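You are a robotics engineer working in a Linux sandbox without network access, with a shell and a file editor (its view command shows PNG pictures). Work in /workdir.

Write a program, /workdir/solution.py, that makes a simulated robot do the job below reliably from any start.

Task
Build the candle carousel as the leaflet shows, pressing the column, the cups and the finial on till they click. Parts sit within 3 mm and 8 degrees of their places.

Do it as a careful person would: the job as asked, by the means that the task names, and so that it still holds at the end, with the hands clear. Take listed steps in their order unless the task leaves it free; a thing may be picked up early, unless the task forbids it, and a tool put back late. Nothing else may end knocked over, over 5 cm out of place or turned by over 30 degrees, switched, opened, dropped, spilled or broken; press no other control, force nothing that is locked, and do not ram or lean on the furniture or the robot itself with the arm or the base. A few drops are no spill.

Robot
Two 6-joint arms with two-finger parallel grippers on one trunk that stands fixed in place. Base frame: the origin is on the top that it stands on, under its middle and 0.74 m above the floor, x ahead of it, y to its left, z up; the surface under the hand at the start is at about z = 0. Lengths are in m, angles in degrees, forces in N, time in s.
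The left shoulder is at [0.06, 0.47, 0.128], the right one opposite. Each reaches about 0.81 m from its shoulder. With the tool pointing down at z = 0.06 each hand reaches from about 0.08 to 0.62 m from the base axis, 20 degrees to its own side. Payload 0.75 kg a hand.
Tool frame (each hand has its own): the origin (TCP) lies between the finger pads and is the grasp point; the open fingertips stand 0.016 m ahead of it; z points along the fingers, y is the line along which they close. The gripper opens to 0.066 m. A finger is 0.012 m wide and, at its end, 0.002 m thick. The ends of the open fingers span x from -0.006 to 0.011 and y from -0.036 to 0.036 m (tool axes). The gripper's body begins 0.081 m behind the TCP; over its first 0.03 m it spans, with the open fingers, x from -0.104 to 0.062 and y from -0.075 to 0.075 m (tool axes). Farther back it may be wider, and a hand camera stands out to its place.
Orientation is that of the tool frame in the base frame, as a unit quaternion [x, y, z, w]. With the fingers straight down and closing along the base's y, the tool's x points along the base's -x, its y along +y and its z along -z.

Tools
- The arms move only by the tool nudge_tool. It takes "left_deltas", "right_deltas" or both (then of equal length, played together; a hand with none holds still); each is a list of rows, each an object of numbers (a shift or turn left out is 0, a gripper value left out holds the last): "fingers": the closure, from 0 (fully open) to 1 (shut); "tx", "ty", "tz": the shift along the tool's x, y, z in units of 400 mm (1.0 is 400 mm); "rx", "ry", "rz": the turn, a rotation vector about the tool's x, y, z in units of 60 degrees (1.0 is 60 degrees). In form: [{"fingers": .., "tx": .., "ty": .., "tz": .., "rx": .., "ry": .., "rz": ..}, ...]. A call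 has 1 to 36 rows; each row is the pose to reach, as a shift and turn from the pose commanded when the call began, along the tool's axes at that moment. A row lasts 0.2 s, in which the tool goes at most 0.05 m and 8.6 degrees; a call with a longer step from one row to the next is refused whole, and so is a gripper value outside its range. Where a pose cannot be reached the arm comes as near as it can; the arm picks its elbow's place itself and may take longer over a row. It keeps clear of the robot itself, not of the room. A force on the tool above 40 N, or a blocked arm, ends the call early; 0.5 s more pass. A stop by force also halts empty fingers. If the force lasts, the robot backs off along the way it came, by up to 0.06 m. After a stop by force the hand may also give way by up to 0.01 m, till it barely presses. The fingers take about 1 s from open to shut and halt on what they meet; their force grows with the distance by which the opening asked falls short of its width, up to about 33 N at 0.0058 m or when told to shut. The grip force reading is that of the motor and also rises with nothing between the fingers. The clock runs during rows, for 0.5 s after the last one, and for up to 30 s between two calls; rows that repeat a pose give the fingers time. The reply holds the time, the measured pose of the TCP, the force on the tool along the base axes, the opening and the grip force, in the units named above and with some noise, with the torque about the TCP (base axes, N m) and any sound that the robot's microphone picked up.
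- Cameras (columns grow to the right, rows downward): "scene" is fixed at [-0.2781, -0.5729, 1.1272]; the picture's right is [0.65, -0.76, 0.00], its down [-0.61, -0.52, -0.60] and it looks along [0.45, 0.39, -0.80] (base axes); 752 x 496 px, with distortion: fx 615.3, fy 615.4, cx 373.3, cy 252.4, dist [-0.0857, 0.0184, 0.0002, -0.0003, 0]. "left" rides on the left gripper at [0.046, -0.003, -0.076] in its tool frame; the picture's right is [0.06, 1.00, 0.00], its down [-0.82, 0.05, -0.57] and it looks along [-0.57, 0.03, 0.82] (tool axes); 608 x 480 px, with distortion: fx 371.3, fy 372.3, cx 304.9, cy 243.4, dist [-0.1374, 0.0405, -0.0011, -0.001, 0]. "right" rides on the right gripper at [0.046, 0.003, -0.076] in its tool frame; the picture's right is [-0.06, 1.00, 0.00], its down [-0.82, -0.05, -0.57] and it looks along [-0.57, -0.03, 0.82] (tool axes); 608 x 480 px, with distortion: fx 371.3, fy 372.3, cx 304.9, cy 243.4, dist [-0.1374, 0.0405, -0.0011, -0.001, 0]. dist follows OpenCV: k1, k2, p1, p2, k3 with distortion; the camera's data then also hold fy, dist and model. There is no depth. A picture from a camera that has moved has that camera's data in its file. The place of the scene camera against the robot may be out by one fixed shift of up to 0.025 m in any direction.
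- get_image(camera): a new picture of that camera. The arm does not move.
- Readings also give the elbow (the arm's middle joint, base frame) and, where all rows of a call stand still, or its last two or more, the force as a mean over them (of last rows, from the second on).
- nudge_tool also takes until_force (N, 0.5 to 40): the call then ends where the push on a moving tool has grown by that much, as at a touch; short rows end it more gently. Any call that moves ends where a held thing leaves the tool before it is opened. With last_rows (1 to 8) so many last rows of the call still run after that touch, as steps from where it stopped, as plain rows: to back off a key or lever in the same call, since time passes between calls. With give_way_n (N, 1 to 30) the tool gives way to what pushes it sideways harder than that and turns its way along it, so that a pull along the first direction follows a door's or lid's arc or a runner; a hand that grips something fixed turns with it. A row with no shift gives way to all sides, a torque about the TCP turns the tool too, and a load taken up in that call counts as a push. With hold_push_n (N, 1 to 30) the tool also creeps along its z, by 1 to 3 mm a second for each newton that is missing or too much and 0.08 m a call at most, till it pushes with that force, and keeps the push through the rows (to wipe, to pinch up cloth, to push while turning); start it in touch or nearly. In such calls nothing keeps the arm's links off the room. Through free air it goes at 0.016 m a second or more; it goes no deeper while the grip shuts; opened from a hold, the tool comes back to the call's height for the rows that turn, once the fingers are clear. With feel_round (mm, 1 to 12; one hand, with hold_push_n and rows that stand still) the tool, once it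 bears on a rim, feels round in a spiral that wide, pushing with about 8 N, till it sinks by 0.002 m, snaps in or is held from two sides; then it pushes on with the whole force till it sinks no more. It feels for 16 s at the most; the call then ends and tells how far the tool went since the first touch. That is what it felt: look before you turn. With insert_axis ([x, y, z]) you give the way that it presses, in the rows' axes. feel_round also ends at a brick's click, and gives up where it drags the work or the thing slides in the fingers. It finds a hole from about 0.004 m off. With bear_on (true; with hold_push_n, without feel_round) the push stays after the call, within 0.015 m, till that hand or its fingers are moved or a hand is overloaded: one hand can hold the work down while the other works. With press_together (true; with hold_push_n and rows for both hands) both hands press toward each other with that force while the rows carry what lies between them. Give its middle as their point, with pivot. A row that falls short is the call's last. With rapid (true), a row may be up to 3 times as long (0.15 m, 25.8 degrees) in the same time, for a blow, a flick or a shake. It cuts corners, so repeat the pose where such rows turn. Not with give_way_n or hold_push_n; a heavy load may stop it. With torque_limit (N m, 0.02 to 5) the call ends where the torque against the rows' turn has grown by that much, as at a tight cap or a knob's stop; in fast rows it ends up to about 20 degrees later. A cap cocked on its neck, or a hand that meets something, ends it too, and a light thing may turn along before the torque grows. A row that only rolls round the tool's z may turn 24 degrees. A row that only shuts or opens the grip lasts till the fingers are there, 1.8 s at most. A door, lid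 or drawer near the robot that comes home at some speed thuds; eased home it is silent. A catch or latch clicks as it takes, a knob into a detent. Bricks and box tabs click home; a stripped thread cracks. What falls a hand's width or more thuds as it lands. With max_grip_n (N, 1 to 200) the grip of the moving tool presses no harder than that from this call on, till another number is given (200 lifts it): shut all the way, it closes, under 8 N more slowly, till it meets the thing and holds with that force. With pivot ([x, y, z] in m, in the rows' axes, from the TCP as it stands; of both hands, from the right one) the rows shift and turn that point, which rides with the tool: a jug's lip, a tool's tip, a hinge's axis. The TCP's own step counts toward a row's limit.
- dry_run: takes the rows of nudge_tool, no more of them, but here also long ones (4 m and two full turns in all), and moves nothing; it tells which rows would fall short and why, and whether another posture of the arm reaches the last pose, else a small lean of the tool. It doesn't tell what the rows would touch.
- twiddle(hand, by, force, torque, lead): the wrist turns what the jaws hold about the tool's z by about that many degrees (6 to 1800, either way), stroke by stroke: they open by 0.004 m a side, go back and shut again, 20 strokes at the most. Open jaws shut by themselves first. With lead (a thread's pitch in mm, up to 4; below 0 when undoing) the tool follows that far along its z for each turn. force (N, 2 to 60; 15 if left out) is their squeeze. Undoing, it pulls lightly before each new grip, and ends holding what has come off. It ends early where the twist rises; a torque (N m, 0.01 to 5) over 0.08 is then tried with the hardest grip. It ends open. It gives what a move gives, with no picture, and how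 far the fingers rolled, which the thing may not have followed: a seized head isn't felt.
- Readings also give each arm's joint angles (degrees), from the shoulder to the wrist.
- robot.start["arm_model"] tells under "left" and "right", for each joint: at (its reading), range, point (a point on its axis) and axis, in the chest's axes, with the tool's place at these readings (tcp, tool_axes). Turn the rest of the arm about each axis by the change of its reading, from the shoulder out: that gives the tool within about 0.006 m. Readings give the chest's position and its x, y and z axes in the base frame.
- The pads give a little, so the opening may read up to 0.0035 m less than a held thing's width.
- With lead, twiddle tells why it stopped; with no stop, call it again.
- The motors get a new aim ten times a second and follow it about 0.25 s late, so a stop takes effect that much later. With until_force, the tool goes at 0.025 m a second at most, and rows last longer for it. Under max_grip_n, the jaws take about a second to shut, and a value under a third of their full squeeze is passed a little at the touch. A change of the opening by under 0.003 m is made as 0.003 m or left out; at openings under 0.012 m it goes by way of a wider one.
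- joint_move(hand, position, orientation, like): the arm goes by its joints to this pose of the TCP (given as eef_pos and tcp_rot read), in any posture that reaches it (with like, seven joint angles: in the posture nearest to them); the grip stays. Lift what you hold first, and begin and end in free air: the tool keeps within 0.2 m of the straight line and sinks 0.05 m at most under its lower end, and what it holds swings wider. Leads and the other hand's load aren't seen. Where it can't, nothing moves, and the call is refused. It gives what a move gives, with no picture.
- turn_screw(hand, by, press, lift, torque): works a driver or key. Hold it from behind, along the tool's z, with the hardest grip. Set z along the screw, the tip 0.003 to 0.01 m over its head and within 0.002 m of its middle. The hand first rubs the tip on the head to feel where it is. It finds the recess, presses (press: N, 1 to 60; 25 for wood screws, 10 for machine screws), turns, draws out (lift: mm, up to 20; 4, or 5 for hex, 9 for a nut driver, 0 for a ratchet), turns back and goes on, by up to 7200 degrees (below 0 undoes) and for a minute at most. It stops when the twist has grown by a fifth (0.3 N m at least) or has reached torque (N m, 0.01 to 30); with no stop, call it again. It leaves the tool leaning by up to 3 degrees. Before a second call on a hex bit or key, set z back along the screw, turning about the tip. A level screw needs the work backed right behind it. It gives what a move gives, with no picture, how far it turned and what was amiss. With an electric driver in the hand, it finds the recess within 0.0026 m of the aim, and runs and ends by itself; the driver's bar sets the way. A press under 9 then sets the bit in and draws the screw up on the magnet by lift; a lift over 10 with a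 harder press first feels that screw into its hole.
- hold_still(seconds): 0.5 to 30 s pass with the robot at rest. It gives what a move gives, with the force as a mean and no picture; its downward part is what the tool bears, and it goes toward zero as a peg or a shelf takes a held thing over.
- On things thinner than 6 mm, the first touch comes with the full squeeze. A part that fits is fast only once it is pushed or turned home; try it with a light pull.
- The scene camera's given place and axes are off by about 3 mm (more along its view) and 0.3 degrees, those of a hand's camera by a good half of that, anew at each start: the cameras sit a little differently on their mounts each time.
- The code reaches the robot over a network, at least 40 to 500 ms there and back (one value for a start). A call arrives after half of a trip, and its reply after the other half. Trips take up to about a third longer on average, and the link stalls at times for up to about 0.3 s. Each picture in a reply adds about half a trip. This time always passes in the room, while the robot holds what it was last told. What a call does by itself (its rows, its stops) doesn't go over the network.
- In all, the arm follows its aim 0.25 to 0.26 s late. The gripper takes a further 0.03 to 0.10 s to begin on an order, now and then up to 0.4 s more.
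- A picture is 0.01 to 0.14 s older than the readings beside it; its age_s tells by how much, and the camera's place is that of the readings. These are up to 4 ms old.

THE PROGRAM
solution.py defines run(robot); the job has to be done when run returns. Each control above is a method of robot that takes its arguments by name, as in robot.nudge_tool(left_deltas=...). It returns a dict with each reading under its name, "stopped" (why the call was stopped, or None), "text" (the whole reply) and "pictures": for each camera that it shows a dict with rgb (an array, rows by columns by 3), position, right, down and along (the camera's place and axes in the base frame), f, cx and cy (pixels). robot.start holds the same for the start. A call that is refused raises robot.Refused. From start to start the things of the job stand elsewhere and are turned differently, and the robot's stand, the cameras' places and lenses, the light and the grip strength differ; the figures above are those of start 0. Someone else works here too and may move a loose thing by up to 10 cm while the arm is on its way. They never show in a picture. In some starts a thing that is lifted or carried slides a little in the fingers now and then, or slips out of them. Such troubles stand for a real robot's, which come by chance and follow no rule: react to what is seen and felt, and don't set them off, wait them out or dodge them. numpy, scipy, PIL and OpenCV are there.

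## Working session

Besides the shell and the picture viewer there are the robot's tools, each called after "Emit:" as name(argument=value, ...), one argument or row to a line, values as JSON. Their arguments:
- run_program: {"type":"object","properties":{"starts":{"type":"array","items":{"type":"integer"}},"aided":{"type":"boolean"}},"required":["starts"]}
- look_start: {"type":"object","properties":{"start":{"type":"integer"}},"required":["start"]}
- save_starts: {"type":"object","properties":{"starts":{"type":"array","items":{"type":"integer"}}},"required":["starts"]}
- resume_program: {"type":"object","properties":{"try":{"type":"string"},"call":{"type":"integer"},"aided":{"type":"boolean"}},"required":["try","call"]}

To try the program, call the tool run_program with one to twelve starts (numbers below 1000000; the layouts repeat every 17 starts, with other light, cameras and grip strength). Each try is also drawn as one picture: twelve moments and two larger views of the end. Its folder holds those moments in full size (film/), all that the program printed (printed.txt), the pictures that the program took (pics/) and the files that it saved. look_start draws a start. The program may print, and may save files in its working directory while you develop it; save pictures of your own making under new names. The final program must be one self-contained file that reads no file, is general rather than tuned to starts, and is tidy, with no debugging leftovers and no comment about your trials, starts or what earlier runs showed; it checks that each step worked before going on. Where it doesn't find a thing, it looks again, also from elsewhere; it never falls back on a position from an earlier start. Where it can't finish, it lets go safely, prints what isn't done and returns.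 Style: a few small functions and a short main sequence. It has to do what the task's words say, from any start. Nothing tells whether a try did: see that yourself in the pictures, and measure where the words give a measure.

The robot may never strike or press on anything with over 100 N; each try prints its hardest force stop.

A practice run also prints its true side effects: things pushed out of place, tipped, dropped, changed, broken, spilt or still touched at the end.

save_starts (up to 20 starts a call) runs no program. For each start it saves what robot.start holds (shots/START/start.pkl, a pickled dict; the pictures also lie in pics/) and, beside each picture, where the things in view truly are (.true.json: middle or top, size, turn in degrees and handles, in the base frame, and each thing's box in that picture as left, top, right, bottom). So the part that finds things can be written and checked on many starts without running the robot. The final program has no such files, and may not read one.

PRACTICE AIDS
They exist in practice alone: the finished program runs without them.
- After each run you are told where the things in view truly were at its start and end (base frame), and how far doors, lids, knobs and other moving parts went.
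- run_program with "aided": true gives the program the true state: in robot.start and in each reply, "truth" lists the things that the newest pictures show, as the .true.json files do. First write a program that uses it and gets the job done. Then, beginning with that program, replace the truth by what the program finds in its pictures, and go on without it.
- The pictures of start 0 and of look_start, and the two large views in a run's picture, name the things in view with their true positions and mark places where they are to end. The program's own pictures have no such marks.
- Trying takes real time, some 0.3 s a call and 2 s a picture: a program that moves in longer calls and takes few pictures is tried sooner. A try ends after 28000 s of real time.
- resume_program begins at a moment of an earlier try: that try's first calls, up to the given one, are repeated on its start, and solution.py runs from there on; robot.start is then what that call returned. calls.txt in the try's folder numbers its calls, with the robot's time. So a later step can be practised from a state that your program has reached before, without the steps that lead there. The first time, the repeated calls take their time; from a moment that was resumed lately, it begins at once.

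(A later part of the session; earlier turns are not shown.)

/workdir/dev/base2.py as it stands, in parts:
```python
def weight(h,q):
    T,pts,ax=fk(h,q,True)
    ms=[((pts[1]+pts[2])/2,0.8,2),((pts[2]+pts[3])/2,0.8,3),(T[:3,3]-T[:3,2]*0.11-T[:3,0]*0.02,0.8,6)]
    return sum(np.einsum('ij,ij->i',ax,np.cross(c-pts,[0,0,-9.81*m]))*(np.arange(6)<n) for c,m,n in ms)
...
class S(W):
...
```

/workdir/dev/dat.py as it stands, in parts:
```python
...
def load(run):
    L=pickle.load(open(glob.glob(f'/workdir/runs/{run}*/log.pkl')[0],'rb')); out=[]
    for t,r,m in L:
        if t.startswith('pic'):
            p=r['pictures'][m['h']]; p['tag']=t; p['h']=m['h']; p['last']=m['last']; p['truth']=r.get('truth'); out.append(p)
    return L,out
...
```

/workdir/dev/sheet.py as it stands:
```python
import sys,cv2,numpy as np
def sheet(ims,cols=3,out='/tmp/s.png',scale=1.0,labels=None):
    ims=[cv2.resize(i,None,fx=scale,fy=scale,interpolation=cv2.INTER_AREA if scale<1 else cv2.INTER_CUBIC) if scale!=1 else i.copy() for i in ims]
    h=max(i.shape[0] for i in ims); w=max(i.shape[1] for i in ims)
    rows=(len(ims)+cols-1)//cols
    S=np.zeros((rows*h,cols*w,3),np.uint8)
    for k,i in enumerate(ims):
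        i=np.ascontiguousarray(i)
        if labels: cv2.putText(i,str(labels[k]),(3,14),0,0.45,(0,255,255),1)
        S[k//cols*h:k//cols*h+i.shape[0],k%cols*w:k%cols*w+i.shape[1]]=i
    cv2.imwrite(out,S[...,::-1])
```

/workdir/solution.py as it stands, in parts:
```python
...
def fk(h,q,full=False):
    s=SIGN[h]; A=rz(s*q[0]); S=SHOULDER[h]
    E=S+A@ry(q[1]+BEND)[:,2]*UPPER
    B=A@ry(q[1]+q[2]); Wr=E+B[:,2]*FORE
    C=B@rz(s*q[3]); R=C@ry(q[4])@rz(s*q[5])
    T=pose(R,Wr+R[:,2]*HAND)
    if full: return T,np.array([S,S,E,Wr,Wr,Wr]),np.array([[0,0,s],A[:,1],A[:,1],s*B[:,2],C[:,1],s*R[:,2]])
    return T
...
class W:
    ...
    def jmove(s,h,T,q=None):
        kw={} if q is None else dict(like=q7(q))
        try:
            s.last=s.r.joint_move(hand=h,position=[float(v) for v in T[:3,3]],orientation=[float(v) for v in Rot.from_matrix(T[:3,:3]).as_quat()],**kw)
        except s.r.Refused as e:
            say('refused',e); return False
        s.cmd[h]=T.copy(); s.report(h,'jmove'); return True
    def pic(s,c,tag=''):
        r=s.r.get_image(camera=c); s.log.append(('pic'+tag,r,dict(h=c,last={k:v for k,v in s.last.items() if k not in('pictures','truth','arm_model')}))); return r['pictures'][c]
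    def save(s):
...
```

```bash
mkdir -p /workdir/src; cd /workdir/src; cat > p1.py <<'EOF'
"""Builds the candle carousel with two arms, guided by the hand cameras.

Poses are 4x4 matrices in the base frame, lengths are metres, angles degrees.
"""
import itertools

import cv2
import numpy as np
from scipy.optimize import least_squares
from scipy.spatial import ConvexHull, cKDTree
from scipy.spatial.transform import Rotation

inv, norm = np.linalg.inv, np.linalg.norm
MM = 0.001


class Setback(Exception):
    """A step did not work, so things have to be looked at anew."""


# ---------------------------------------------------------------- geometry

def turn(axis, degrees):
    i, j = {"x": (1, 2), "y": (2, 0), "z": (0, 1)}[axis]
    angle = np.radians(degrees)
    pose = np.zeros(np.shape(angle) + (4, 4)) + np.eye(4)
    pose[..., i, i] = pose[..., j, j] = np.cos(angle)
    pose[..., j, i], pose[..., i, j] = np.sin(angle), -np.sin(angle)
    return pose


def shift(x=0.0, y=0.0, z=0.0):
    pose = np.eye(4)
    pose[:3, 3] = x, y, z
    return pose


def motion(six):
    """Pose from a shift and a rotation vector."""
    pose = shift(*six[:3])
    pose[:3, :3] = Rotation.from_rotvec(six[3:], degrees=True).as_matrix()
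    return pose


def rotation_vector(pose):
    return Rotation.from_matrix(pose[..., :3, :3]).as_rotvec(degrees=True)


def apply(pose, points):
    return np.asarray(points) @ np.swapaxes(pose[..., :3, :3], -1, -2) + pose[..., None, :3, 3]


def heading(vector):
    return np.degrees(np.arctan2(vector[1], vector[0]))


def wrap(angle, period=360):
    return (angle + period / 2) % period - period / 2


def tilt(pose):
    return np.degrees(np.arccos(np.clip(pose[2, 2], -1, 1)))


def ring(radius, z, count, first=0):
    angles = np.radians(first + np.arange(count) * 360 / count)
    return np.c_[radius * np.cos(angles), radius * np.sin(angles), np.full(count, z)]


def pointing_down(azimuth, lean):
    """Tool axes with the fingers down, their tips swung toward the azimuth by lean."""
    return turn("z", azimuth) @ turn("y", 180 - lean)


# -------------------------------------------------------------------- arms

ELBOW, FOREARM, HAND = np.array([0.05955, 0, 0.3]), 0.3, 0.1997
JOINT_RANGE = np.array([[-100, -85, 24, -150, 12, -170], [100, 66, 165, 150, 121, 170]])
JOINT_SAG = np.array([0, 0.15, 0.17, 0.75, 0.25, 0])            # degrees per N m of own weight
JOINT_PLAY = np.array([0.3, 0.72, 0.5, 0.22, 0.22, 0.28])       # lag by friction, degrees
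ERROR_SPREAD = np.repeat([3, 0.5, 10 * MM, 0.5, 1.5 * MM, 0.2], [6, 6, 3, 3, 3, 3])


def link_frames(sign, joints):
    """Frames of the six joints and of the tool, from the shoulder."""
    links = [np.eye(4), np.eye(4), shift(*ELBOW), shift(z=FOREARM), np.eye(4), np.eye(4)]
    frames = [np.eye(4)]
    for link, axis, angle in zip(links, "zyyzyz", np.moveaxis(joints, -1, 0)):
        frames.append(frames[-1] @ link @ turn(axis, angle * sign if axis == "z" else angle))
    return np.stack(frames[1:] + [frames[-1] @ shift(z=HAND)], -3)


def joint_angles(sign, tool):
    """Joint angles that bring the tool to a pose seen from the shoulder; NaN out of reach."""
    x, y, z = np.moveaxis(tool[..., :3, 3] - HAND * tool[..., :3, 2], -1, 0)
    upper, crook = norm(ELBOW), np.arctan2(ELBOW[0], ELBOW[2])
    cosine = (x * x + y * y + z * z - upper ** 2 - FOREARM ** 2) / (2 * upper * FOREARM)
    bend = np.arccos(np.where(abs(cosine) < 1, cosine, np.nan))
    rise = np.arctan2(np.hypot(x, y), z) - np.arctan2(FOREARM * np.sin(bend), upper + FOREARM * cosine)
    waist, shoulder, elbow = np.degrees([np.arctan2(y, x), rise - crook, bend + crook])
    wrist = turn("y", -shoulder - elbow) @ turn("z", -waist) @ tool
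    roll = np.degrees(np.arctan2(wrist[..., 1, 2], wrist[..., 0, 2]))
    pitch = np.degrees(np.arccos(np.clip(wrist[..., 2, 2], -1, 1)))
    spin = np.degrees(np.arctan2(wrist[..., 2, 1], -wrist[..., 2, 0]))
    return np.stack([sign * waist, shoulder, elbow, sign * roll, pitch, sign * spin], -1)


def jacobian(sign, frames, point):
    """How far a point that rides on the tool moves per radian of each joint (6 x 3)."""
    axes = np.where(np.array([1, 0, 0, 1, 0, 1])[:, None], sign * frames[..., :6, :3, 2], frames[..., :6, :3, 1])
    return np.cross(axes, point[..., None, :] - frames[..., :6, :3, 3])


def weight_torque(sign, joints):
    frames = link_frames(sign, joints)
    masses = [(1, ELBOW / 2), (2, [0, 0, FOREARM / 2]), (6, [-0.02, 0, -0.11])]
    return sum(-0.8 * 9.81 * (np.arange(6) <= link)
               * jacobian(sign, frames, apply(frames[..., link, :, :], [centre])[..., 0, :])[..., 2]
               for link, centre in masses)


def in_range(joints):
    return np.all((joints >= JOINT_RANGE[0]) & (joints <= JOINT_RANGE[1]), -1)


def subdivide(waypoints, step):
    legs = [np.linspace(a, b, int(abs(b - a).max() / step) + 2)[1:] for a, b in zip(waypoints, waypoints[1:])]
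    return np.concatenate([waypoints[:1]] + legs)


def camera_pose(picture):
    pose = shift(*picture["position"])
    pose[:3, :3] = Rotation.from_matrix(np.transpose([picture[k] for k in ("right", "down", "along")])).as_matrix()
    return pose


class Arm:
    """One arm, moved and read in true poses: its calibration, sag and friction are allowed for."""

    def __init__(self, robot, side):
        self.robot, self.side, self.reply = robot, side, robot.start
        self.sign = -1 if side == "left" else 1
        self.shoulder = shift(0.06, -0.47 * self.sign, 0.128)
        self.mount = inv(self.read_pose()) @ camera_pose(robot.start["pictures"][side])
        self.errors = np.zeros(len(ERROR_SPREAD))   # joint offsets, joint give, base pose, camera pose
        self.lag = np.array([-JOINT_PLAY, JOINT_PLAY])
        self.rising = np.zeros(6, int)
        self.aim, self.aim_known = self.read_joints(self.read_pose()), False

    def read(self, name):
        return self.reply[f"{self.side}_{name}"]

    def read_pose(self):
        return motion(np.r_[self.read("eef_pos"), Rotation.from_quat(self.read("tcp_rot")).as_rotvec(degrees=True)])

    def read_joints(self, read_pose):
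        return joint_angles(self.sign, inv(self.shoulder) @ read_pose)

    def misreading(self, joints):
        return self.errors[:6] + self.errors[6:12] * weight_torque(self.sign, joints)

    def base(self):
        return self.shoulder @ motion(self.errors[12:18])

    def frames(self, joints):
        return self.base() @ link_frames(self.sign, joints)

    def solve(self, tool):
        return joint_angles(self.sign, inv(self.base()) @ tool)

    def joints(self):
        read = self.read_joints(self.read_pose())
        return read + self.misreading(read)

    def tool(self):
        return self.frames(self.joints())[-1]

    def lens(self):
        """The camera's pose on the tool."""
        return motion(self.errors[18:]) @ self.mount

    def true_camera(self, given):
        read = self.read_joints(given @ inv(self.mount))
        return self.frames(read + self.misreading(read))[..., -1, :, :] @ self.lens()

    def ideal_aim(self, joints):
        """What a frictionless arm would have to be told to stand at these joint angles."""
        read = joints - self.misreading(joints - self.misreading(joints))
        return read - JOINT_SAG * weight_torque(self.sign, read)

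    def call(self, rows, **options):
        self.reply = self.robot.nudge_tool(**{self.side + "_deltas": rows}, **options)
        if self.reply["stopped"]:
            self.aim, self.aim_known = self.ideal_aim(self.joints()), False
            raise Setback(f"the {self.side} arm was stopped: {self.reply['stopped']}")

    def send(self, aims, pace=1.0, rest=0):
        """Plays a path of aimed joint angles as rows."""
        aims = subdivide(np.vstack([self.aim, aims]), 0.5)
        poses = link_frames(self.sign, aims)[:, -1]
        steps = inv(poses[:-1]) @ poses[1:]
        length = np.maximum(norm(steps[:, :3, 3], axis=1) / 0.036, norm(rotation_vector(steps), axis=1) / 6)
        marks = [*np.flatnonzero(np.diff(np.r_[0, np.cumsum(length / pace) // 1])[:-1]) + 1] + [-1] * (1 + rest)
        for first in range(0, len(marks), 16):
            chunk = marks[first:first + 16]
            deltas = inv(link_frames(self.sign, self.aim)[-1]) @ poses[chunk]
            rows = np.c_[deltas[:, :3, 3] / 0.4, rotation_vector(deltas) / 60].tolist()
            self.call([dict(zip(("tx", "ty", "tz", "rx", "ry", "rz"), row)) for row in rows])
            self.aim = aims[chunk[-1]]

    def follow(self, path, pace=1.0, rest=0):
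        """Moves through true joint angles, leading each joint by its friction lag."""
        lags = []
        for step in np.diff(np.vstack([self.joints(), path]), axis=0):
            self.rising = np.where(abs(step) > 0.02, step > 0, self.rising)
            lags.append(self.lag[self.rising, range(6)])
        self.send(self.ideal_aim(np.array(path)) + lags, pace, rest)

    def resume_aim(self):
        """Ties the aim to a known pose again; the hand has to be in free air."""
        if not self.aim_known:
            aim = self.ideal_aim(self.joints())
            pose = self.shoulder @ link_frames(self.sign, aim)[-1]
            self.reply = self.robot.joint_move(
                hand=self.side, position=pose[:3, 3].tolist(), like=np.insert(aim, 2, 0).tolist(),
                orientation=Rotation.from_matrix(pose[:3, :3]).as_quat().tolist())
            self.aim, self.aim_known = aim, True

    def set_opening(self, width, **options):
        self.call([{"fingers": float(np.clip(1 - width / 0.066, 0, 1))}] * 2, **options)

    def look(self):
        picture = self.robot.get_image(camera=self.side)["pictures"][self.side]
        return View(picture, self)
EOF
cat > p2a.py <<'EOF'


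# ------------------------------------------------------------------ vision

class View:
    """A hand camera's picture, freed of lens distortion, with the camera's true pose."""

    SIZE = np.array([656, 512])

    def __init__(self, picture, arm):
        self.given = camera_pose(picture)
        self.pose, self.focal = arm.true_camera(self.given), picture["f"]
        lens = np.array([[self.focal, 0, picture["cx"]], [0, picture["fy"], picture["cy"]], [0, 0, 1]])
        ideal = np.array([[self.focal, 0, self.SIZE[0] / 2], [0, self.focal, self.SIZE[1] / 2], [0, 0, 1]])
        maps = cv2.initUndistortRectifyMap(lens, np.array(picture["dist"]), None, ideal, self.SIZE, cv2.CV_32FC1)
        self.rgb = cv2.remap(picture["rgb"], *maps, cv2.INTER_CUBIC, borderMode=cv2.BORDER_REPLICATE)
        self.clear = cv2.remap(np.ones(picture["rgb"].shape[:2], np.uint8), *maps, cv2.INTER_NEAREST)

    def project(self, points):
        local = (points - self.pose[:3, 3]) @ self.pose[:3, :3]
        return local[..., :2] / np.maximum(local[..., 2:], 0.005) * self.focal + self.SIZE / 2

    def on_plane(self, pixels, z):
        rays = np.c_[(pixels - self.SIZE / 2) / self.focal, np.ones(len(pixels))] @ self.pose[:3, :3].T
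        return self.pose[:3, 3] + rays * (z - self.pose[2, 3]) / np.minimum(rays[:, 2:], -1e-6)


def pin_spots(view):
    """Middles of the small bright spots that lie on reddish wood."""
    red, green, blue = np.moveaxis(view.rgb.astype(float), 2, 0)
    bright = (green - cv2.medianBlur(view.rgb[..., 1].copy(), 51) > 45) & (red > blue)
    count, labels, stats, centres = cv2.connectedComponentsWithStats(bright.astype(np.uint8))
    wood = (red > 1.25 * green) & (view.clear > 0)
    spots = []
    for label in range(1, count):
        width, height, area = stats[label, 2:]
        if 15 < area < 900 and area > 0.5 * max(width, height) ** 2:
            spot = (labels == label).astype(np.uint8)
            around = cv2.dilate(spot, np.ones((13, 13))) > cv2.dilate(spot, np.ones((7, 7)))
            if wood[around].mean() > 0.9:
                spots.append(centres[label])
    return np.reshape(spots, (-1, 2))


BOARD = 0.012
PIN_TOPS = np.r_[[[0, 0, 0.036]], ring(0.084, 0.030, 5)]


def match_pins(view, yaw):
    """Finds the star's pin pattern, turned about as yaw says: its pose, pin numbers and pixels."""
    spots = pin_spots(view)
    places = view.on_plane(spots, BOARD + PIN_TOPS[1, 2])
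    best = None
    for centre, outer in itertools.product(view.on_plane(spots, BOARD + PIN_TOPS[0, 2]), places):
        if abs(norm((outer - centre)[:2]) - 0.084) < 0.016:
            star = shift(*centre[:2], BOARD) @ turn("z", yaw + wrap(heading(outer - centre) - yaw, 72))
            gaps = norm(apply(star, PIN_TOPS)[:, None, :2] - places[:, :2], axis=2)
            seen = np.flatnonzero(gaps.min(1) < 0.02)
            score = len(seen) - gaps.min(1)[seen].sum()
            if len(seen) >= 4 and (best is None or score > best[0]):
                best = score, star, seen, spots[gaps.argmin(1)[seen]]
    return best and best[1:]


def fit_calibration(sightings, star):
    """Adjusts the arms' errors and the star's pose to the pins seen; gives the pose and each view's misfit."""
    arms = list(dict.fromkeys(arm for arm, *_ in sightings))

    def misfits(values):
        pose = star @ shift(*values[:2] * 0.01) @ turn("z", values[2])
        for arm, errors in zip(arms, values[3:].reshape(len(arms), -1)):
            arm.errors = errors * ERROR_SPREAD
            own = [view for owner, view, *_ in sightings if owner is arm]
            for view, camera in zip(own, arm.true_camera(np.array([view.given for view in own]))):
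                view.pose = camera
        return pose, [(view.project(apply(pose, PIN_TOPS[pins])) - pixels).ravel() for _, view, pins, pixels in sightings]

    values = np.zeros(3 + len(arms) * len(ERROR_SPREAD))
    for loss in ("soft_l1", "cauchy"):
        values = least_squares(lambda v: np.r_[np.concatenate(misfits(v)[1]), 0.3 * v[3:]], values,
                               loss=loss, max_nfev=40).x
    pose, gaps = misfits(values)
    return pose, np.array([np.median(abs(gap)) for gap in gaps])
EOF
cat > dbg.py <<'EOF'


# ---------------------------------------------------------------- dev only
import pickle, time
np.set_printoptions(precision=2, suppress=True, linewidth=220)
LOG = []
STATE = dict(n=0, t=0.0)
def say(*a):
    open('say.txt', 'a').write(f"[{STATE['n']} {STATE['t']:.0f}s] " + ' '.join(map(str, a)) + '\n')
def show(T):
    return f"{(T[:3,3]*1000).round(1)} tilt {tilt(T):.1f} yaw {heading(T[:,0]):.1f} axis {heading(T[:,2]):.0f}"
class Spy:
    def __init__(s, robot): s.r = robot; s.start = robot.start; s.Refused = robot.Refused; s.truth = robot.start.get('truth')
    def __getattr__(s, name):
        def f(**kw):
            STATE['n'] += 1
            r = getattr(s.r, name)(**kw)
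            if 'time' in r: STATE['t'] = r['time']
            if r.get('truth'): s.truth = r['truth']
            extra = [l for l in r['text'].split('\n') if l and not l.startswith(('time', 'left_', 'right_', 'chest', 'left joints', 'right joints'))]
            if name != 'get_image' and (extra or r['stopped']): say('NOTE', name, r['stopped'] or '', extra)
            LOG.append((STATE['n'], name, kw, {k: v for k, v in r.items() if k not in ('pictures', 'text', 'arm_model')}))
            return r
        return f
_look = Arm.look
def look(self):
    v = _look(self); v.n = STATE['n']
    LOG.append((STATE['n'], 'view', dict(side=self.side, pose=v.pose.copy(), given=v.given, errors=self.errors.copy(), mount=self.mount, tool=self.tool(), opening=self.read('opening'), tag=STATE.get('tag')), None))
    return v
Arm.look = look
def save(): pickle.dump(LOG, open('log.pkl', 'wb'))
EOF
cat > x1.py <<'EOF'
def viewing(target, az, lean, d, off=0.035):
    T = pointing_down(az, lean)
    T[:3, 3] = np.array(target) - T[:3, :3] @ np.array([-0.57, 0, 0.82]) * d + T[:3, :3] @ np.array([-0.82, 0, -0.57]) * off
    return T
def safe(T, zmin=0.13):
    pts = apply(T, [(0,.036,.016),(0,-.036,.016),(.065,.04,-.08),(.065,-.04,-.08),(-.11,.04,-.08),(-.11,-.04,-.08),(-.11,0,-.14),(0,.075,-.08),(0,-.075,-.08),(0,0,-.25)])
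    return pts[:, 2].min() > zmin and np.all(pts[:, 0] < 0.48 + 0.3 * pts[:, 2]) and pts[:, 0].min() > 0.1
PARK = np.array([0., -45, 120, 0, 90, 0])
def go(arm, q):
    path = subdivide(np.array([arm.joints(), q]), 3)
    if min(arm.frames(path)[:, -1, 2, 3]) < min(0.12, arm.tool()[2,3]-0.005, arm.frames(q)[-1][2,3]-0.005):
        mid = (arm.joints() + q) / 2; mid[1] -= 20
        path = subdivide(np.array([arm.joints(), mid, q]), 3)
    arm.follow(path[1:], rest=2)
def calibrate(arms):
    rng = np.random.default_rng(0); S = []; star = shift(0.3, 0, BOARD)
    for arm in arms: arm.resume_aim(); go(arm, PARK)
    for arm in arms:
        qs = []
        while len(qs) < 200:
            T = viewing(star[:3, 3] + [0, 0, 0.03], rng.uniform(-180, 180), rng.uniform(-100, 30), rng.uniform(.14, .28))
            q = arm.solve(T)
            if safe(T) and in_range(q) and abs(q[3]) < 100: qs.append(q)
        qs = np.array(qs); W = np.array([4, 2, 1.5, 1, 1, 0.7]); ch = [0]
        while len(ch) < 10: ch.append(norm((qs[:, None] - qs[ch]) * W, axis=2).min(1).argmax())
        for q in sorted(qs[ch], key=lambda q: q[5]):
            go(arm, q); v = arm.look(); m = match_pins(v, 0)
            say(arm.side, q, (arm.joints() - q), None if m is None else (m[1], show(m[0])))
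            if m: S.append((arm, v, *m[1:])); star = m[0]
        go(arm, PARK)
    t = time.time(); star, gaps = fit_calibration(S, star); say(show(star), gaps, time.time() - t)
    for arm in arms: say(arm.errors / ERROR_SPREAD)
    return star
def run(robot):
    robot = Spy(robot); L, R = arms = [Arm(robot, s) for s in ('left', 'right')]
    try:
        star = calibrate(arms)
        STATE['tag'] = 'grip'
        # right camera looks at the left gripper
        P = np.array([0.33, 0.1, 0.2])
        best = None
        for lean in range(-130, -80, 5):
            for az in range(-130, -50, 5):
                T = viewing(P + [0, 0, 0.07], az, lean, 0.17, 0.07); q = R.solve(T)
                if in_range(q) and safe(T):
                    c = abs(q[3]) + 3 * abs(lean + 125)
                    if best is None or c < best[0]: best = c, q, az, lean
        say(best); go(R, best[1])
        for w in (0.066, 0.02):
            L.set_opening(w)
            for az in (-180, -135, -90, -45, 0, 45, 90):
                q = L.solve(shift(*P) @ pointing_down(az, 0))
                if not in_range(q): continue
                go(L, q); R.look(); LOG.append((STATE['n'], 'other', dict(tool=L.tool(), frames=L.frames(L.joints()), opening=L.read('opening')), None))
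        go(R, PARK)
        STATE['tag'] = 'open'
        go(L, L.solve(shift(0.33, 0.25, 0.25) @ pointing_down(0, 30)))
        for w in (0.066, 0.045, 0.03, 0.02, 0.012, 0):
            L.set_opening(w); say(w, L.read('opening'), L.read('finger_force')); L.look()
        # pressing on the table
        T = shift(0.14, 0.13, 0.018) @ pointing_down(-60, 0)
        go(L, L.solve(shift(z=0.12) @ T)); L.look()
        L.follow(L.solve(np.array([shift(z=z) @ T for z in np.linspace(0.12, 0, 12)])), 0.5, 2)
        q = L.joints(); fr = L.frames(q); J = jacobian(L.sign, fr, fr[-1][:3, 3]); a0 = L.aim.copy()
        for F in (0, 5, 10, 15, 20, 25, 30, 15, 0):
            L.send(a0 + np.array([.3, .15, .17, .75, .25, 1]) * (J @ [0, 0, -F]), 0.3, 3)
            say(F, L.read('wrist_force'), L.read('moment'), show(L.tool()), L.aim - L.ideal_aim(L.joints()))
        go(L, L.solve(shift(z=0.12) @ T))
    finally:
        save()
EOF
cat p1.py p2a.py dbg.py x1.py > ../solution.py; cd ..; python -c "
import solution as s,numpy as np,sys,pickle
sys.path.insert(0,'dev'); import kin
class R: start=pickle.load(open('shots/0/start.pkl','rb'))
for h in ['left','right']:
    a=s.Arm(R,h); print(a.joints(), R.start[h+'_joint angles']); q=np.array([30.,10,80,20,60,40]); print(abs(a.frames(q)[-1]-kin.fk(h,q)).max(), a.solve(a.frames(q)[-1]), s.weight_torque(a.sign,q), a.frames(s.PARK)[-1][:3,3])
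    exec(open('dev/base2.py').read().split('SAG=')[0],kin.__dict__); print(kin.weight(h,q))
"
```

```text
[51.97 16.82 67.75 -0.03 96.58 51.62] [52.0, 16.9, 0.0, 67.7, 0.0, 96.6, 51.6]
2.494357935478586e-06 [30. 10. 80. 20. 60. 40.] [ 0.    6.16  3.99 -0.09  0.43  0.09] [0.23 0.47 0.27]
[ 0.    6.16  3.99 -0.09  0.43  0.09]
[40.28  5.83 82.91 -0.02 92.47 40.05] [40.2, 5.9, 0.0, 82.9, 0.0, 92.5, 40.0]
2.494357935478586e-06 [30. 10. 80. 20. 60. 40.] [ 0.    6.16  3.99 -0.09  0.43  0.09] [ 0.23 -0.47  0.27]
[ 0.    6.16  3.99 -0.09  0.43  0.09]
```

Emit:
run_program(
  starts=[1],
)

```text
start 1: the program ran to its end; ended at 221 s after 122 calls; force stops 0; side effects: none; picture: runs/007_start1/film.png
truly, at the start (base frame, m): star base middle [0.337, 0.008, 0.03], turned -90.0 degrees; carousel candle middle [0.303, 0.371, 0.059], turned -90.0 degrees; carousel candle middle [0.303, 0.327, 0.059], turned -90.0 degrees; carousel candle middle [0.303, 0.283, 0.059], turned -90.0 degrees; carousel candle middle [0.303, 0.239, 0.059], turned -90.0 degrees; carousel candle middle [0.303, 0.195, 0.059], turned -90.0 degrees; fan hub middle [0.468, -0.127, 0.033], turned -90.0 degrees; fan vane middle [0.443, 0.37, 0.041], turned 0.0 degrees; fan vane middle [0.443, 0.308, 0.041], turned 0.0 degrees; fan vane middle [0.443, 0.246, 0.041], turned 0.0 degrees; fan vane middle [0.443, -0.23, 0.041], turned 0.0 degrees; fan vane middle [0.443, -0.292, 0.041], turned 0.0 degrees; fan vane middle [0.443, -0.354, 0.041], turned 0.0 degrees; centre column middle [0.43, 0.163, 0.027], turned -169.0 degrees; candle cup middle [0.176, -0.21, 0.015], turned 82.0 degrees; candle cup middle [0.34, -0.145, 0.027], turned -49.0 degrees
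truly, at the end (base frame, m): star base middle [0.337, 0.008, 0.03], turned -90.0 degrees; carousel candle middle [0.303, 0.195, 0.059], turned -90.0 degrees; fan hub middle [0.468, -0.127, 0.033], turned -90.0 degrees; fan vane middle [0.443, 0.37, 0.041], turned 0.0 degrees; fan vane middle [0.443, 0.308, 0.041], turned 0.0 degrees; fan vane middle [0.443, 0.246, 0.041], turned 0.0 degrees; fan vane middle [0.443, -0.23, 0.041], turned 0.0 degrees; fan vane middle [0.443, -0.292, 0.041], turned 0.0 degrees; fan vane middle [0.443, -0.354, 0.041], turned 0.0 degrees; centre column middle [0.43, 0.163, 0.027], turned -169.0 degrees; candle cup middle [0.34, -0.145, 0.027], turned -49.0 degrees; candle cup middle [0.292, -0.215, 0.027], turned -43.0 degrees; candle cup middle [0.323, -0.385, 0.027], turned -36.0 degrees; candle cup middle [0.266, -0.321, 0.027], turned -93.0 degrees; flame finial middle [0.504, -0.001, 0.023], turned -155.0 degrees; candle stand middle [0.303, 0.283, 0.026], turned -90.0 degrees
```

```bash
cd /workdir; cat runs/007_start1/say.txt | cut -c1-260
```

```text
[7 16s] left [  77.65   26.26   57.57  -32.13   89.28 -102.57] [ 0.15  0.58 -0.72  0.05  0.06  0.07] (array([0, 1, 2, 3, 4, 5]), '[317.4  26.7  12. ] tilt 0.0 yaw 2.6 axis 0')
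[9 20s] left [ 70.94 -20.51 135.07 -74.68  12.68 -99.28] [ 0.01 -0.52 -0.06  1.79  0.19 -1.89] (array([0, 3, 4, 5]), '[346.1  34.5  12. ] tilt 0.0 yaw 6.1 axis 0')
[12 26s] left [ 44.41  17.56  69.84  11.63  88.87 -72.2 ] [ 0.1   0.42 -0.5   0.19  0.42  0.17] (array([0, 1, 2, 3, 4, 5]), '[316.    8.9  12. ] tilt 0.0 yaw 2.3 axis 0')
[14 29s] left [ 50.66 -15.28 118.28  12.9   54.08 -30.1 ] [-0.04 -0.06 -0.17  0.42 -0.03 -0.31] None
[16 32s] left [ 76.99  -0.69 111.03 -21.16  48.94  47.31] [ 0.19  0.33 -0.06 -0.18 -0.26 -0.22] None
[19 39s] left [ 15.95   4.69 111.67  75.33  81.71  64.86] [ 0.14  0.14  0.04  0.01 -0.05  0.07] (array([0, 2, 3, 5]), '[324.3 -32.1  12. ] tilt 0.0 yaw 0.2 axis 0')
[21 42s] left [ 39.52  55.33  25.51  51.23 114.2   82.  ] [-0.1  -0.    0.08 -0.05  0.03 -0.31] (array([0, 1, 2, 4]), '[320.8  16.4  12. ] tilt 0.0 yaw -1.4 axis 0')
[24 47s] left [ 54.71 -19.39 134.51  75.4   13.16  98.15] [ 0.09 -0.29 -0.02 -0.85 -0.14  1.43] (array([0, 2, 3, 4, 5]), '[318.9   6.1  12. ] tilt 0.0 yaw 1.5 axis 0')
[27 53s] left [ 81.25  47.63  32.38 -21.1  106.08 103.92] [ 0.02  0.37 -0.76 -0.33  0.42  0.13] None
[29 57s] left [ 56.42  13.24  68.35  15.72  72.37 147.94] [ 0.16  0.09  0.16  0.06 -0.16  0.13] (array([0, 2, 3, 4, 5]), '[309.7  19.   12. ] tilt 0.0 yaw 0.3 axis 0')
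[35 73s] right [  65.75   -9.36  107.35   -8.71   33.39 -168.56] [ 0.09  0.4   0.05 -0.3  -0.22  0.18] (array([0, 1, 2, 3, 4, 5]), '[322.8  27.2  12. ] tilt 0.0 yaw -1.0 axis 0')
[37 76s] right [  70.21   42.52   24.27  -22.79  104.56 -115.33] [-0.12 -0.15  0.07  0.29  0.02  0.12] (array([0, 1, 2, 3, 4, 5]), '[324.1  26.8  12. ] tilt 0.0 yaw 1.2 axis 0')
[39 80s] right [ 35.79  13.44  74.23  18.16  87.86 -76.26] [-0.06 -0.04  0.17  0.36 -0.22 -0.36] None
[41 83s] right [ 55.79 -15.7  110.56   5.71  64.45 -15.77] [-0.06 -0.18 -0.28 -0.21  0.05 -0.04] None
[43 87s] right [ 66.3   42.43  25.32   5.23 115.73  55.12] [ 0.04 -0.31  0.82 -0.32 -0.52 -0.05] (array([0, 1, 2, 3, 4, 5]), '[319.4  26.   12. ] tilt 0.0 yaw -0.9 axis 0')
[46 92s] right [ 19.67   9.03 108.65  77.1   78.73  64.22] [ 0.06  0.02 -0.06 -0.04 -0.25  0.26] (array([0, 2, 4, 5]), '[346.9  16.2  12. ] tilt 0.0 yaw -3.8 axis 0')
[49 98s] right [ 80.79  15.41  87.81 -22.82  66.34  68.26] [ 0.06  0.52 -0.58 -0.17  0.07  0.29] None
[52 104s] right [ 37.7   50.16  31.45  53.13 108.03  86.75] [-0.39 -0.11  0.19 -0.06 -0.09 -0.35] (array([0, 1, 3, 4, 5]), '[326.2  27.1  12. ] tilt 0.0 yaw -2.2 axis 0')
[54 107s] right [ 42.21 -16.77 119.53  57.64  38.96 107.96] [-0.04  0.21 -0.2   0.31 -0.1  -0.05] (array([0, 2, 3, 4, 5]), '[342.1  18.   12. ] tilt 0.0 yaw -3.4 axis 0')
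[56 109s] right [ 58.23  15.69  66.97  11.85  69.05 156.4 ] [-0.    0.13  0.05 -0.07  0.05 -0.05] (array([0, 2, 3, 4, 5]), '[323.6  28.2  12. ] tilt 0.0 yaw -1.3 axis 0')
[58 115s] [327.2   4.5  12. ] tilt 0.0 yaw -0.8 axis 0 [0.26 0.78 0.27 0.06 0.3  0.22 0.12 0.54 0.34 0.15 0.15 0.13 0.13 0.19] 2.830585241317749
[58 115s] [ 0.76 -0.14  0.23 -1.21 -0.96 -0.06  0.   -0.   -0.66 -1.33 -1.48 -0.02 -0.14  0.12 -0.03  2.11  0.07 -0.12 -0.27 -0.66 -1.58  1.2   1.07  0.  ]
[58 115s] [ 0.04  0.05 -0.1  -0.69  0.96  0.09 -0.   -0.05 -0.07  0.43  0.14  0.02  0.14 -0.12  0.11 -0.35 -0.11  0.01 -0.85  0.58 -0.8   0.11  1.34  0.01]
[58 115s] (np.float64(174.14549431161797), array([27.78, 37.86, 68.8 , 99.15, 95.01, 73.9 ]), -60, -100)
[98 193s] 0.066 0.066 0.1
[100 194s] 0.045 0.045 0.1
[102 196s] 0.03 0.03 0.0
[104 197s] 0.02 0.02 0.0
[106 198s] 0.012 0.012 0.0
[108 200s] 0 0.0 24.6
[113 208s] 0 [-0.3, -0.1, 1.7] [0.04, 0.03, 0.04] [140.5 131.3  16.8] tilt 179.7 yaw 119.7 axis 58 [-0.3   0.62  0.34  0.05 -0.17 -0.11]
[114 209s] 5 [-0.3, -1.0, 1.0] [-0.03, 0.02, 0.02] [140.5 132.3  14.4] tilt 179.4 yaw 119.7 axis 83 [-0.24  0.57  0.43  0.05 -0.08 -0.05]
[115 211s] 10 [-0.3, -1.7, 7.6] [-0.02, 0.0, 0.01] [140.5 132.5  14.3] tilt 179.4 yaw 119.7 axis 83 [-0.24  0.83  0.6   0.05 -0.05 -0.04]
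[116 212s] 15 [0.5, -1.7, 10.9] [0.02, -0.09, 0.02] [140.6 132.5  14.3] tilt 179.5 yaw 119.7 axis 88 [-0.17  1.13  0.74 -0.05  0.04  0.09]
[117 213s] 20 [0.0, -0.2, 14.8] [-0.07, -0.08, -0.11] [140.7 132.5  14.3] tilt 179.5 yaw 119.8 axis 89 [-0.15  1.39  0.94 -0.06  0.04  0.01]
[118 215s] 25 [-2.0, -1.2, 17.2] [-0.14, -0.04, -0.01] [140.7 132.5  14.3] tilt 179.5 yaw 119.8 axis 89 [-0.15  1.65  1.13 -0.05  0.04  0.01]
[119 216s] 30 [-0.5, -1.3, 21.3] [-0.02, -0.05, -0.01] [140.8 132.4  14.3] tilt 179.4 yaw 119.7 axis 83 [-0.18  1.87  1.4   0.05 -0.06  0.01]
[120 218s] 15 [-1.0, 0.1, 11.1] [-0.13, 0.0, 0.01] [140.6 132.5  14.3] tilt 179.5 yaw 119.8 axis 89 [-0.17  1.13  0.74 -0.06  0.04 -0.01]
[121 219s] 0 [-1.0, 0.4, 3.8] [0.06, 0.01, -0.07] [140.9 132.9  14.6] tilt 179.3 yaw 119.7 axis 79 [-0.22  0.36  0.2   0.15 -0.18 -0.08]
```

```bash
cd /workdir; cat > src/ld.py <<'EOF'
import pickle, json, glob, sys, cv2, numpy as np, types
sys.path.insert(0,'/workdir/dev')
from sheet import sheet
np.set_printoptions(precision=2, suppress=True, linewidth=220)
def lib(*names):
    m = types.ModuleType('lib'); exec(compile(''.join(open(f'/workdir/src/{n}.py').read() for n in names), 'lib', 'exec'), m.__dict__); return m
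def rundir(run): return sorted(glob.glob(f'/workdir/runs/{run}*'))[0]
def loadlog(run): return pickle.load(open(rundir(run) + '/log.pkl', 'rb'))
def picture(run, n, side):
    b = f'{rundir(run)}/pics/{n:03d}_{side}'
    p = json.load(open(b + '.json')); p['rgb'] = cv2.imread(b + '.png')[..., ::-1].copy(); return p
EOF
ls runs/007_start1/pics | head -20 | tr '\n' ' '; cat runs/007_start1/pics/007_left.json
```

```text
000_left.json 000_left.png 000_right.json 000_right.png 000_scene.json 000_scene.png 009_left.json 009_left.png 012_left.json 012_left.png 016_left.json 016_left.png 018_left.json 018_left.png 021_left.json 021_left.png 025_left.json 025_left.png 027_left.json 027_left.png cat: runs/007_start1/pics/007_left.json: No such file or directory
```

```bash
cd /workdir; head -30 runs/007_start1/calls.txt | tr '\n' ';'; ls runs/007_start1/pics/*.png | wc -l;  ls runs/007_start1/pics/*.png | sed 's/.*\///' | tr '\n' ' '; cat runs/007_start1/pics/009_left.json; grep -c get_image runs/007_start1/calls.txt
```

```text
1 0.8 s joint_move;2 4.2 s nudge_tool;3 5.0 s joint_move;4 8.5 s nudge_tool;5 12.5 s nudge_tool;6 16.3 s nudge_tool;7 16.4 s get_image;8 20.0 s nudge_tool;9 20.1 s get_image;10 24.0 s nudge_tool;11 26.4 s nudge_tool;12 26.5 s get_image;13 29.3 s nudge_tool;14 29.4 s get_image;15 31.7 s nudge_tool;16 31.8 s get_image;17 35.8 s nudge_tool;18 38.6 s nudge_tool;19 38.7 s get_image;20 41.8 s nudge_tool;21 41.9 s get_image;22 45.8 s nudge_tool;23 46.7 s nudge_tool;24 46.8 s get_image;25 50.7 s nudge_tool;26 52.9 s nudge_tool;27 53.0 s get_image;28 57.1 s nudge_tool;29 57.2 s get_image;30 61.1 s nudge_tool;44
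000_left.png 000_right.png 000_scene.png 009_left.png 012_left.png 016_left.png 018_left.png 021_left.png 025_left.png 027_left.png 031_left.png 035_left.png 037_left.png 046_right.png 048_right.png 051_right.png 053_right.png 056_right.png 060_right.png 064_right.png 067_right.png 070_right.png 072_right.png 083_right.png 085_right.png 088_right.png 090_right.png 092_right.png 095_right.png 097_right.png 103_right.png 106_right.png 108_right.png 110_right.png 112_right.png 115_right.png 117_right.png 124_left.png 126_left.png 128_left.png 130_left.png 132_left.png 134_left.png 137_left.png {"position": [0.2684, -0.0017, 0.3229], "right": [0.0691, -0.997, 0.0347], "down": [-0.9969, -0.0676, 0.0414], "along": [-0.0389, -0.0375, -0.9986], "f": 371.3, "cx": 304.9, "cy": 243.4, "fy": 372.3, "dist": [-0.1374, 0.0405, -0.0011, -0.001, 0], "model": "radial", "age_s": 0.023}41
```

```bash
cd /workdir; cat >> src/ld.py <<'EOF'
def views(run, m):
    """Rebuilds the logged views with the poses that the run had."""
    L = loadlog(run); files = sorted((f for f in glob.glob(rundir(run) + '/pics/*.png') if not f.split('/')[-1].startswith('000')), key=lambda f: int(f.split('/')[-1].split('_')[0]))
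    recs = [e for e in L if e[1] == 'view']; files = files[len(files) - len(recs):]
    class Lazy:
        def __len__(s): return len(recs)
        def n(s, n): return s[[e[0] for e in recs].index(n)]
        def info(s): return [(e[0], e[2].get('tag')) for e in recs]
        def __getitem__(s, k):
            n, _, d, _ = recs[k]; f = files[k]
            p = json.load(open(f[:-4] + '.json')); p['rgb'] = cv2.imread(f)[..., ::-1].copy()
            a = m.Arm.__new__(m.Arm); a.side = d['side']; a.sign = -1 if a.side == 'left' else 1
            a.shoulder = m.shift(0.06, -0.47 * a.sign, 0.128); a.mount = d['mount']; a.errors = d['errors']; a.reply = {a.side + '_opening': d['opening']}
            v = m.View(p, a); v.arm = a; v.n = n; v.d = d; v.picture = p; return v
    return Lazy()
EOF
rm -f /tmp/a.png; cd src; python -c "
from ld import *
m=lib('p1','p2a'); V=views('007',m); ims=[]
for k in [1,3,4,7,8,12]:
    v=V[k]; im=v.rgb.copy()
    for s in m.pin_spots(v): cv2.circle(im,tuple(map(int,s)),14,(0,255,255),1)
    ims.append(im)
sheet(ims,3,'/tmp/a.png',0.8)
"
```

```text
(no output)
```

View /tmp/a.png

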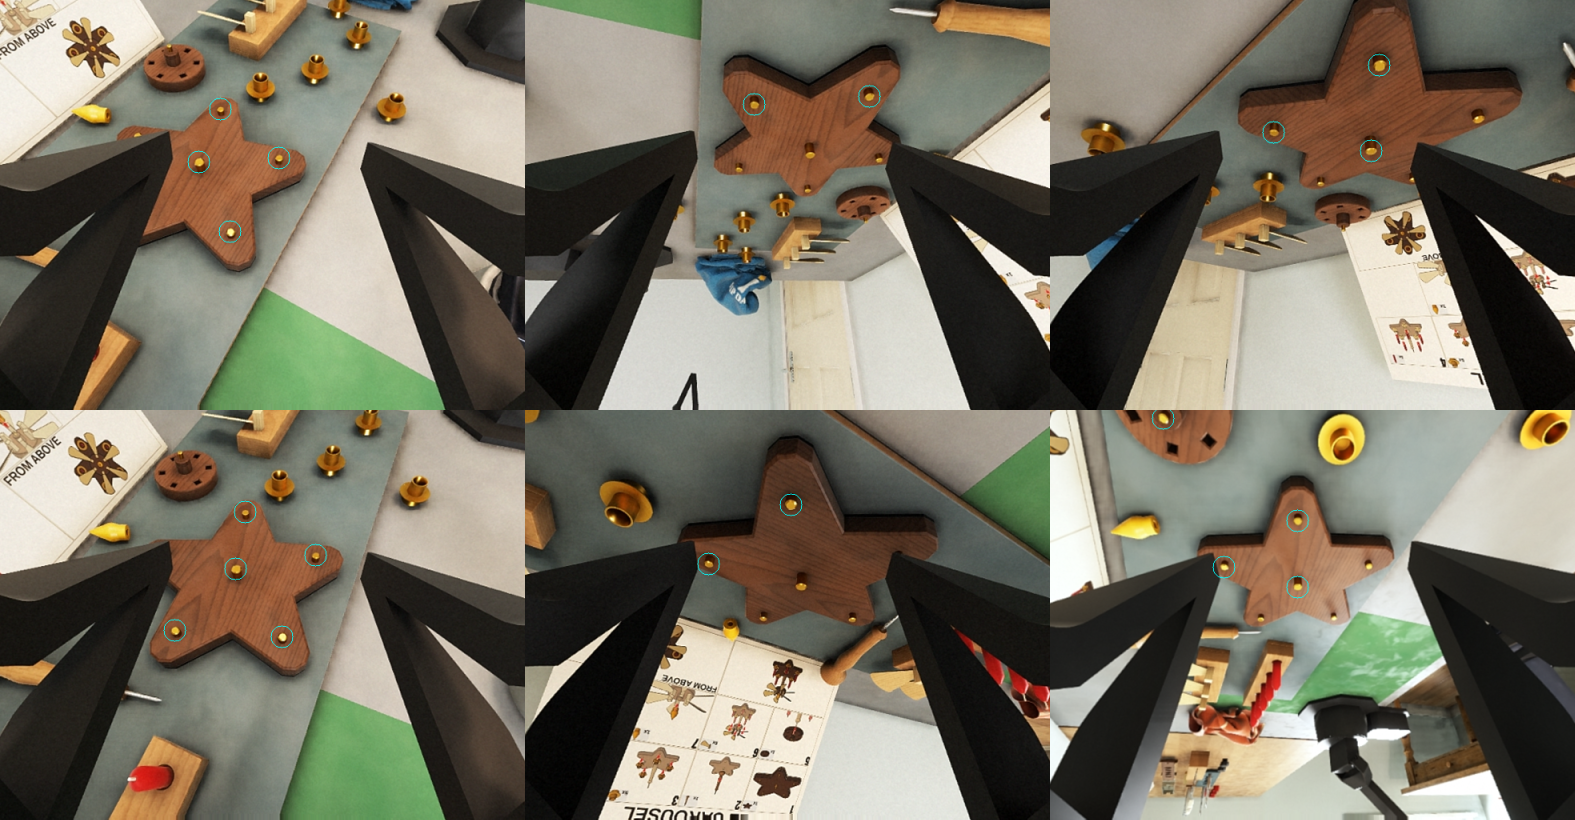

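```bash
cd /workdir/src; python - <<'EOF'
import re
s=open('p2a.py').read()
a=s.index('def pin_spots'); b=s.index('BOARD = ')
s=s[:a]+'''def pin_spots(view):
    """Middles of the small bright spots that lie on reddish wood."""
    red, green, blue = np.moveaxis(view.rgb.astype(np.float32), 2, 0)
    excess = green - cv2.morphologyEx(cv2.GaussianBlur(green, (0, 0), 1), cv2.MORPH_OPEN, np.ones((23, 23)))
    peak = cv2.dilate(cv2.GaussianBlur(excess, (0, 0), 1.5), np.ones((21, 21)))
    bright = (excess > 0.55 * peak) & (peak > 35) & (red > 1.1 * blue)
    count, labels, stats, centres = cv2.connectedComponentsWithStats(bright.astype(np.uint8))
    wood = (red > 1.2 * green) & (view.clear > 0)
    spots = []
    for label in range(1, count):
        width, height, area = stats[label, 2:]
        if 12 < area < 500 and area > 0.45 * max(width, height) ** 2:
            spot = (labels == label).astype(np.uint8)
            around = cv2.dilate(spot, np.ones((13, 13))) > cv2.dilate(spot, np.ones((7, 7)))
            if wood[around].mean() > 0.7:
                spots.append(centres[label])
    return np.reshape(spots, (-1, 2))


'''+s[b:]
open('p2a.py','w').write(s)
EOF
cat > t1.py <<'EOF'
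from ld import *
m=lib('p1','p2a'); V=views('007',m); arms={}; S=[]
for k in range(20):
    v=V[k]; a=arms.setdefault(v.arm.side,v.arm); r=m.match_pins(v,0)
    if r: S.append((a,v,*r[1:]))
    print(k,len(m.pin_spots(v)),r and r[1],round(180-m.tilt(v.pose)),end=' | ')
star,g=m.fit_calibration(S,m.shift(.327,.008,.012)); print(g)
for a,v,i,uv in S: print(a.side[0],round(180-m.tilt(v.pose)),v.picture['age_s'],(v.project(m.apply(star,m.PIN_TOPS[i]))-uv).round(1).tolist())
for a in arms.values(): print(a.errors/m.ERROR_SPREAD)
L=loadlog('007'); a=arms['left']; a.reply=[e for e in L if e[0]==116][0][3]; print(a.tool()[:3,3]*1000)
EOF
python t1.py
```

```text
0 7 [0 1 2 3 5] 3 | 1 9 [0 3 4 5] 28 | 2 8 [0 1 2 3 4 5] 47 | 3 6 [0 1 2 3 4] 61 | 4 6 [0 2 3 4] 63 | 5 11 None 38 | 6 6 None 16 | 7 9 [0 2 3 4 5] 27 | 8 5 [0 1 2 4 5] 57 | 9 10 [0 1 2 3 4 5] 5 | 10 6 [0 1 2 3 5] 14 | 11 7 None 12 | 12 6 [0 1 4 5] 54 | 13 7 [0 1 2 3 4 5] 57 | 14 8 [0 1 2 3 4 5] 29 | 15 6 [0 2 4 5] 38 | 16 6 [0 1 3 4] 59 | 17 5 [0 3 4 5] 18 | 18 5 [0 2 3 4 5] 25 | 19 6 None 5 | [0.19 0.56 0.23 0.37 0.11 0.28 0.22 0.23 0.14 0.15 0.18 0.25 0.14 0.2  0.27 0.13]
l 4 0.023 [[0.3, -0.3], [0.3, -0.1], [0.2, 0.2], [0.1, 0.1], [0.2, 0.1]]
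l 29 0.021 [[-0.0, 1.0], [-0.3, 1.5], [0.2, 1.1], [0.2, 0.8]]
l 45 0.032 [[0.1, -0.3], [-0.3, 0.1], [0.2, -0.0], [0.3, 0.0], [0.3, -0.6], [-0.0, -0.3]]
l 62 0.042 [[-0.6, 0.4], [-0.4, 0.2], [-0.5, 0.0], [-0.9, 0.0], [-0.7, 0.1]]
l 66 0.051 [[-0.1, 0.1], [0.6, -0.2], [0.4, -0.1], [-0.1, -0.1]]
l 27 0.029 [[0.2, -0.4], [-0.4, -0.2], [0.0, -0.2], [0.3, -0.5], [-0.0, -1.0]]
l 59 0.043 [[0.5, 0.2], [0.9, -0.1], [1.2, 0.1], [-0.4, 0.2], [0.2, 0.2]]
l 5 0.045 [[-0.5, -0.3], [0.2, -0.1], [-0.3, -0.2], [-0.6, -0.2], [-0.5, 0.0], [-0.3, 0.2]]
r 12 0.051 [[-0.2, -0.1], [-0.7, 0.0], [-0.7, 0.1], [-0.4, -0.0], [-0.1, -0.2]]
r 52 0.043 [[0.0, 0.1], [-0.4, -0.2], [-0.1, 0.2], [0.4, -0.1]]
r 54 0.043 [[0.4, 0.0], [0.5, -0.0], [0.2, -0.0], [0.1, 0.1], [0.3, -0.3], [0.0, -0.5]]
r 29 0.033 [[-0.3, -0.1], [-0.2, -0.0], [-0.3, 0.4], [-0.0, -0.2], [-0.3, -0.6], [-0.6, -0.2]]
r 38 0.023 [[0.0, -0.2], [-0.2, 0.2], [-0.0, -0.1], [0.1, -0.4]]
r 60 0.024 [[0.1, 0.3], [0.3, 0.1], [-0.2, 0.3], [-0.2, -0.0]]
r 16 0.036 [[0.7, -0.1], [0.6, 0.7], [0.2, 0.3], [0.1, 0.3]]
r 23 0.047 [[0.2, 0.0], [0.2, 0.2], [0.2, -0.1], [-0.0, 0.0], [0.5, -0.1]]
[ 0.64  0.18  0.31 -1.16 -1.02 -0.09 -0.   -0.01 -0.43  1.35  0.23  0.02 -0.14 -0.13  0.17 -0.67 -1.2  -0.1  -0.2  -1.15  0.34  0.14  0.51  0.01]
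[-0.05 -0.06 -0.07 -0.7   0.98 -0.1   0.   -0.01 -0.09  0.18  0.06 -0.    0.14  0.13  0.01 -0.18  0.7  -0.01 -0.65 -0.57 -0.84 -0.74  0.33 -0.01]
[142.28 132.95  17.44]
```

```bash
rm -f /tmp/a.png; cd /workdir/src; python -c "
from ld import *
m=lib('p1','p2a'); V=views('007',m); ims=[]
for k in [5,6,11,19,0,10]:
    v=V[k]; im=v.rgb.copy()
    for s in m.pin_spots(v): cv2.circle(im,tuple(map(int,s)),14,(0,255,255),1)
    ims.append(im[:330])
sheet(ims,3,'/tmp/a.png',0.8)
"
```

```text
(no output)
```

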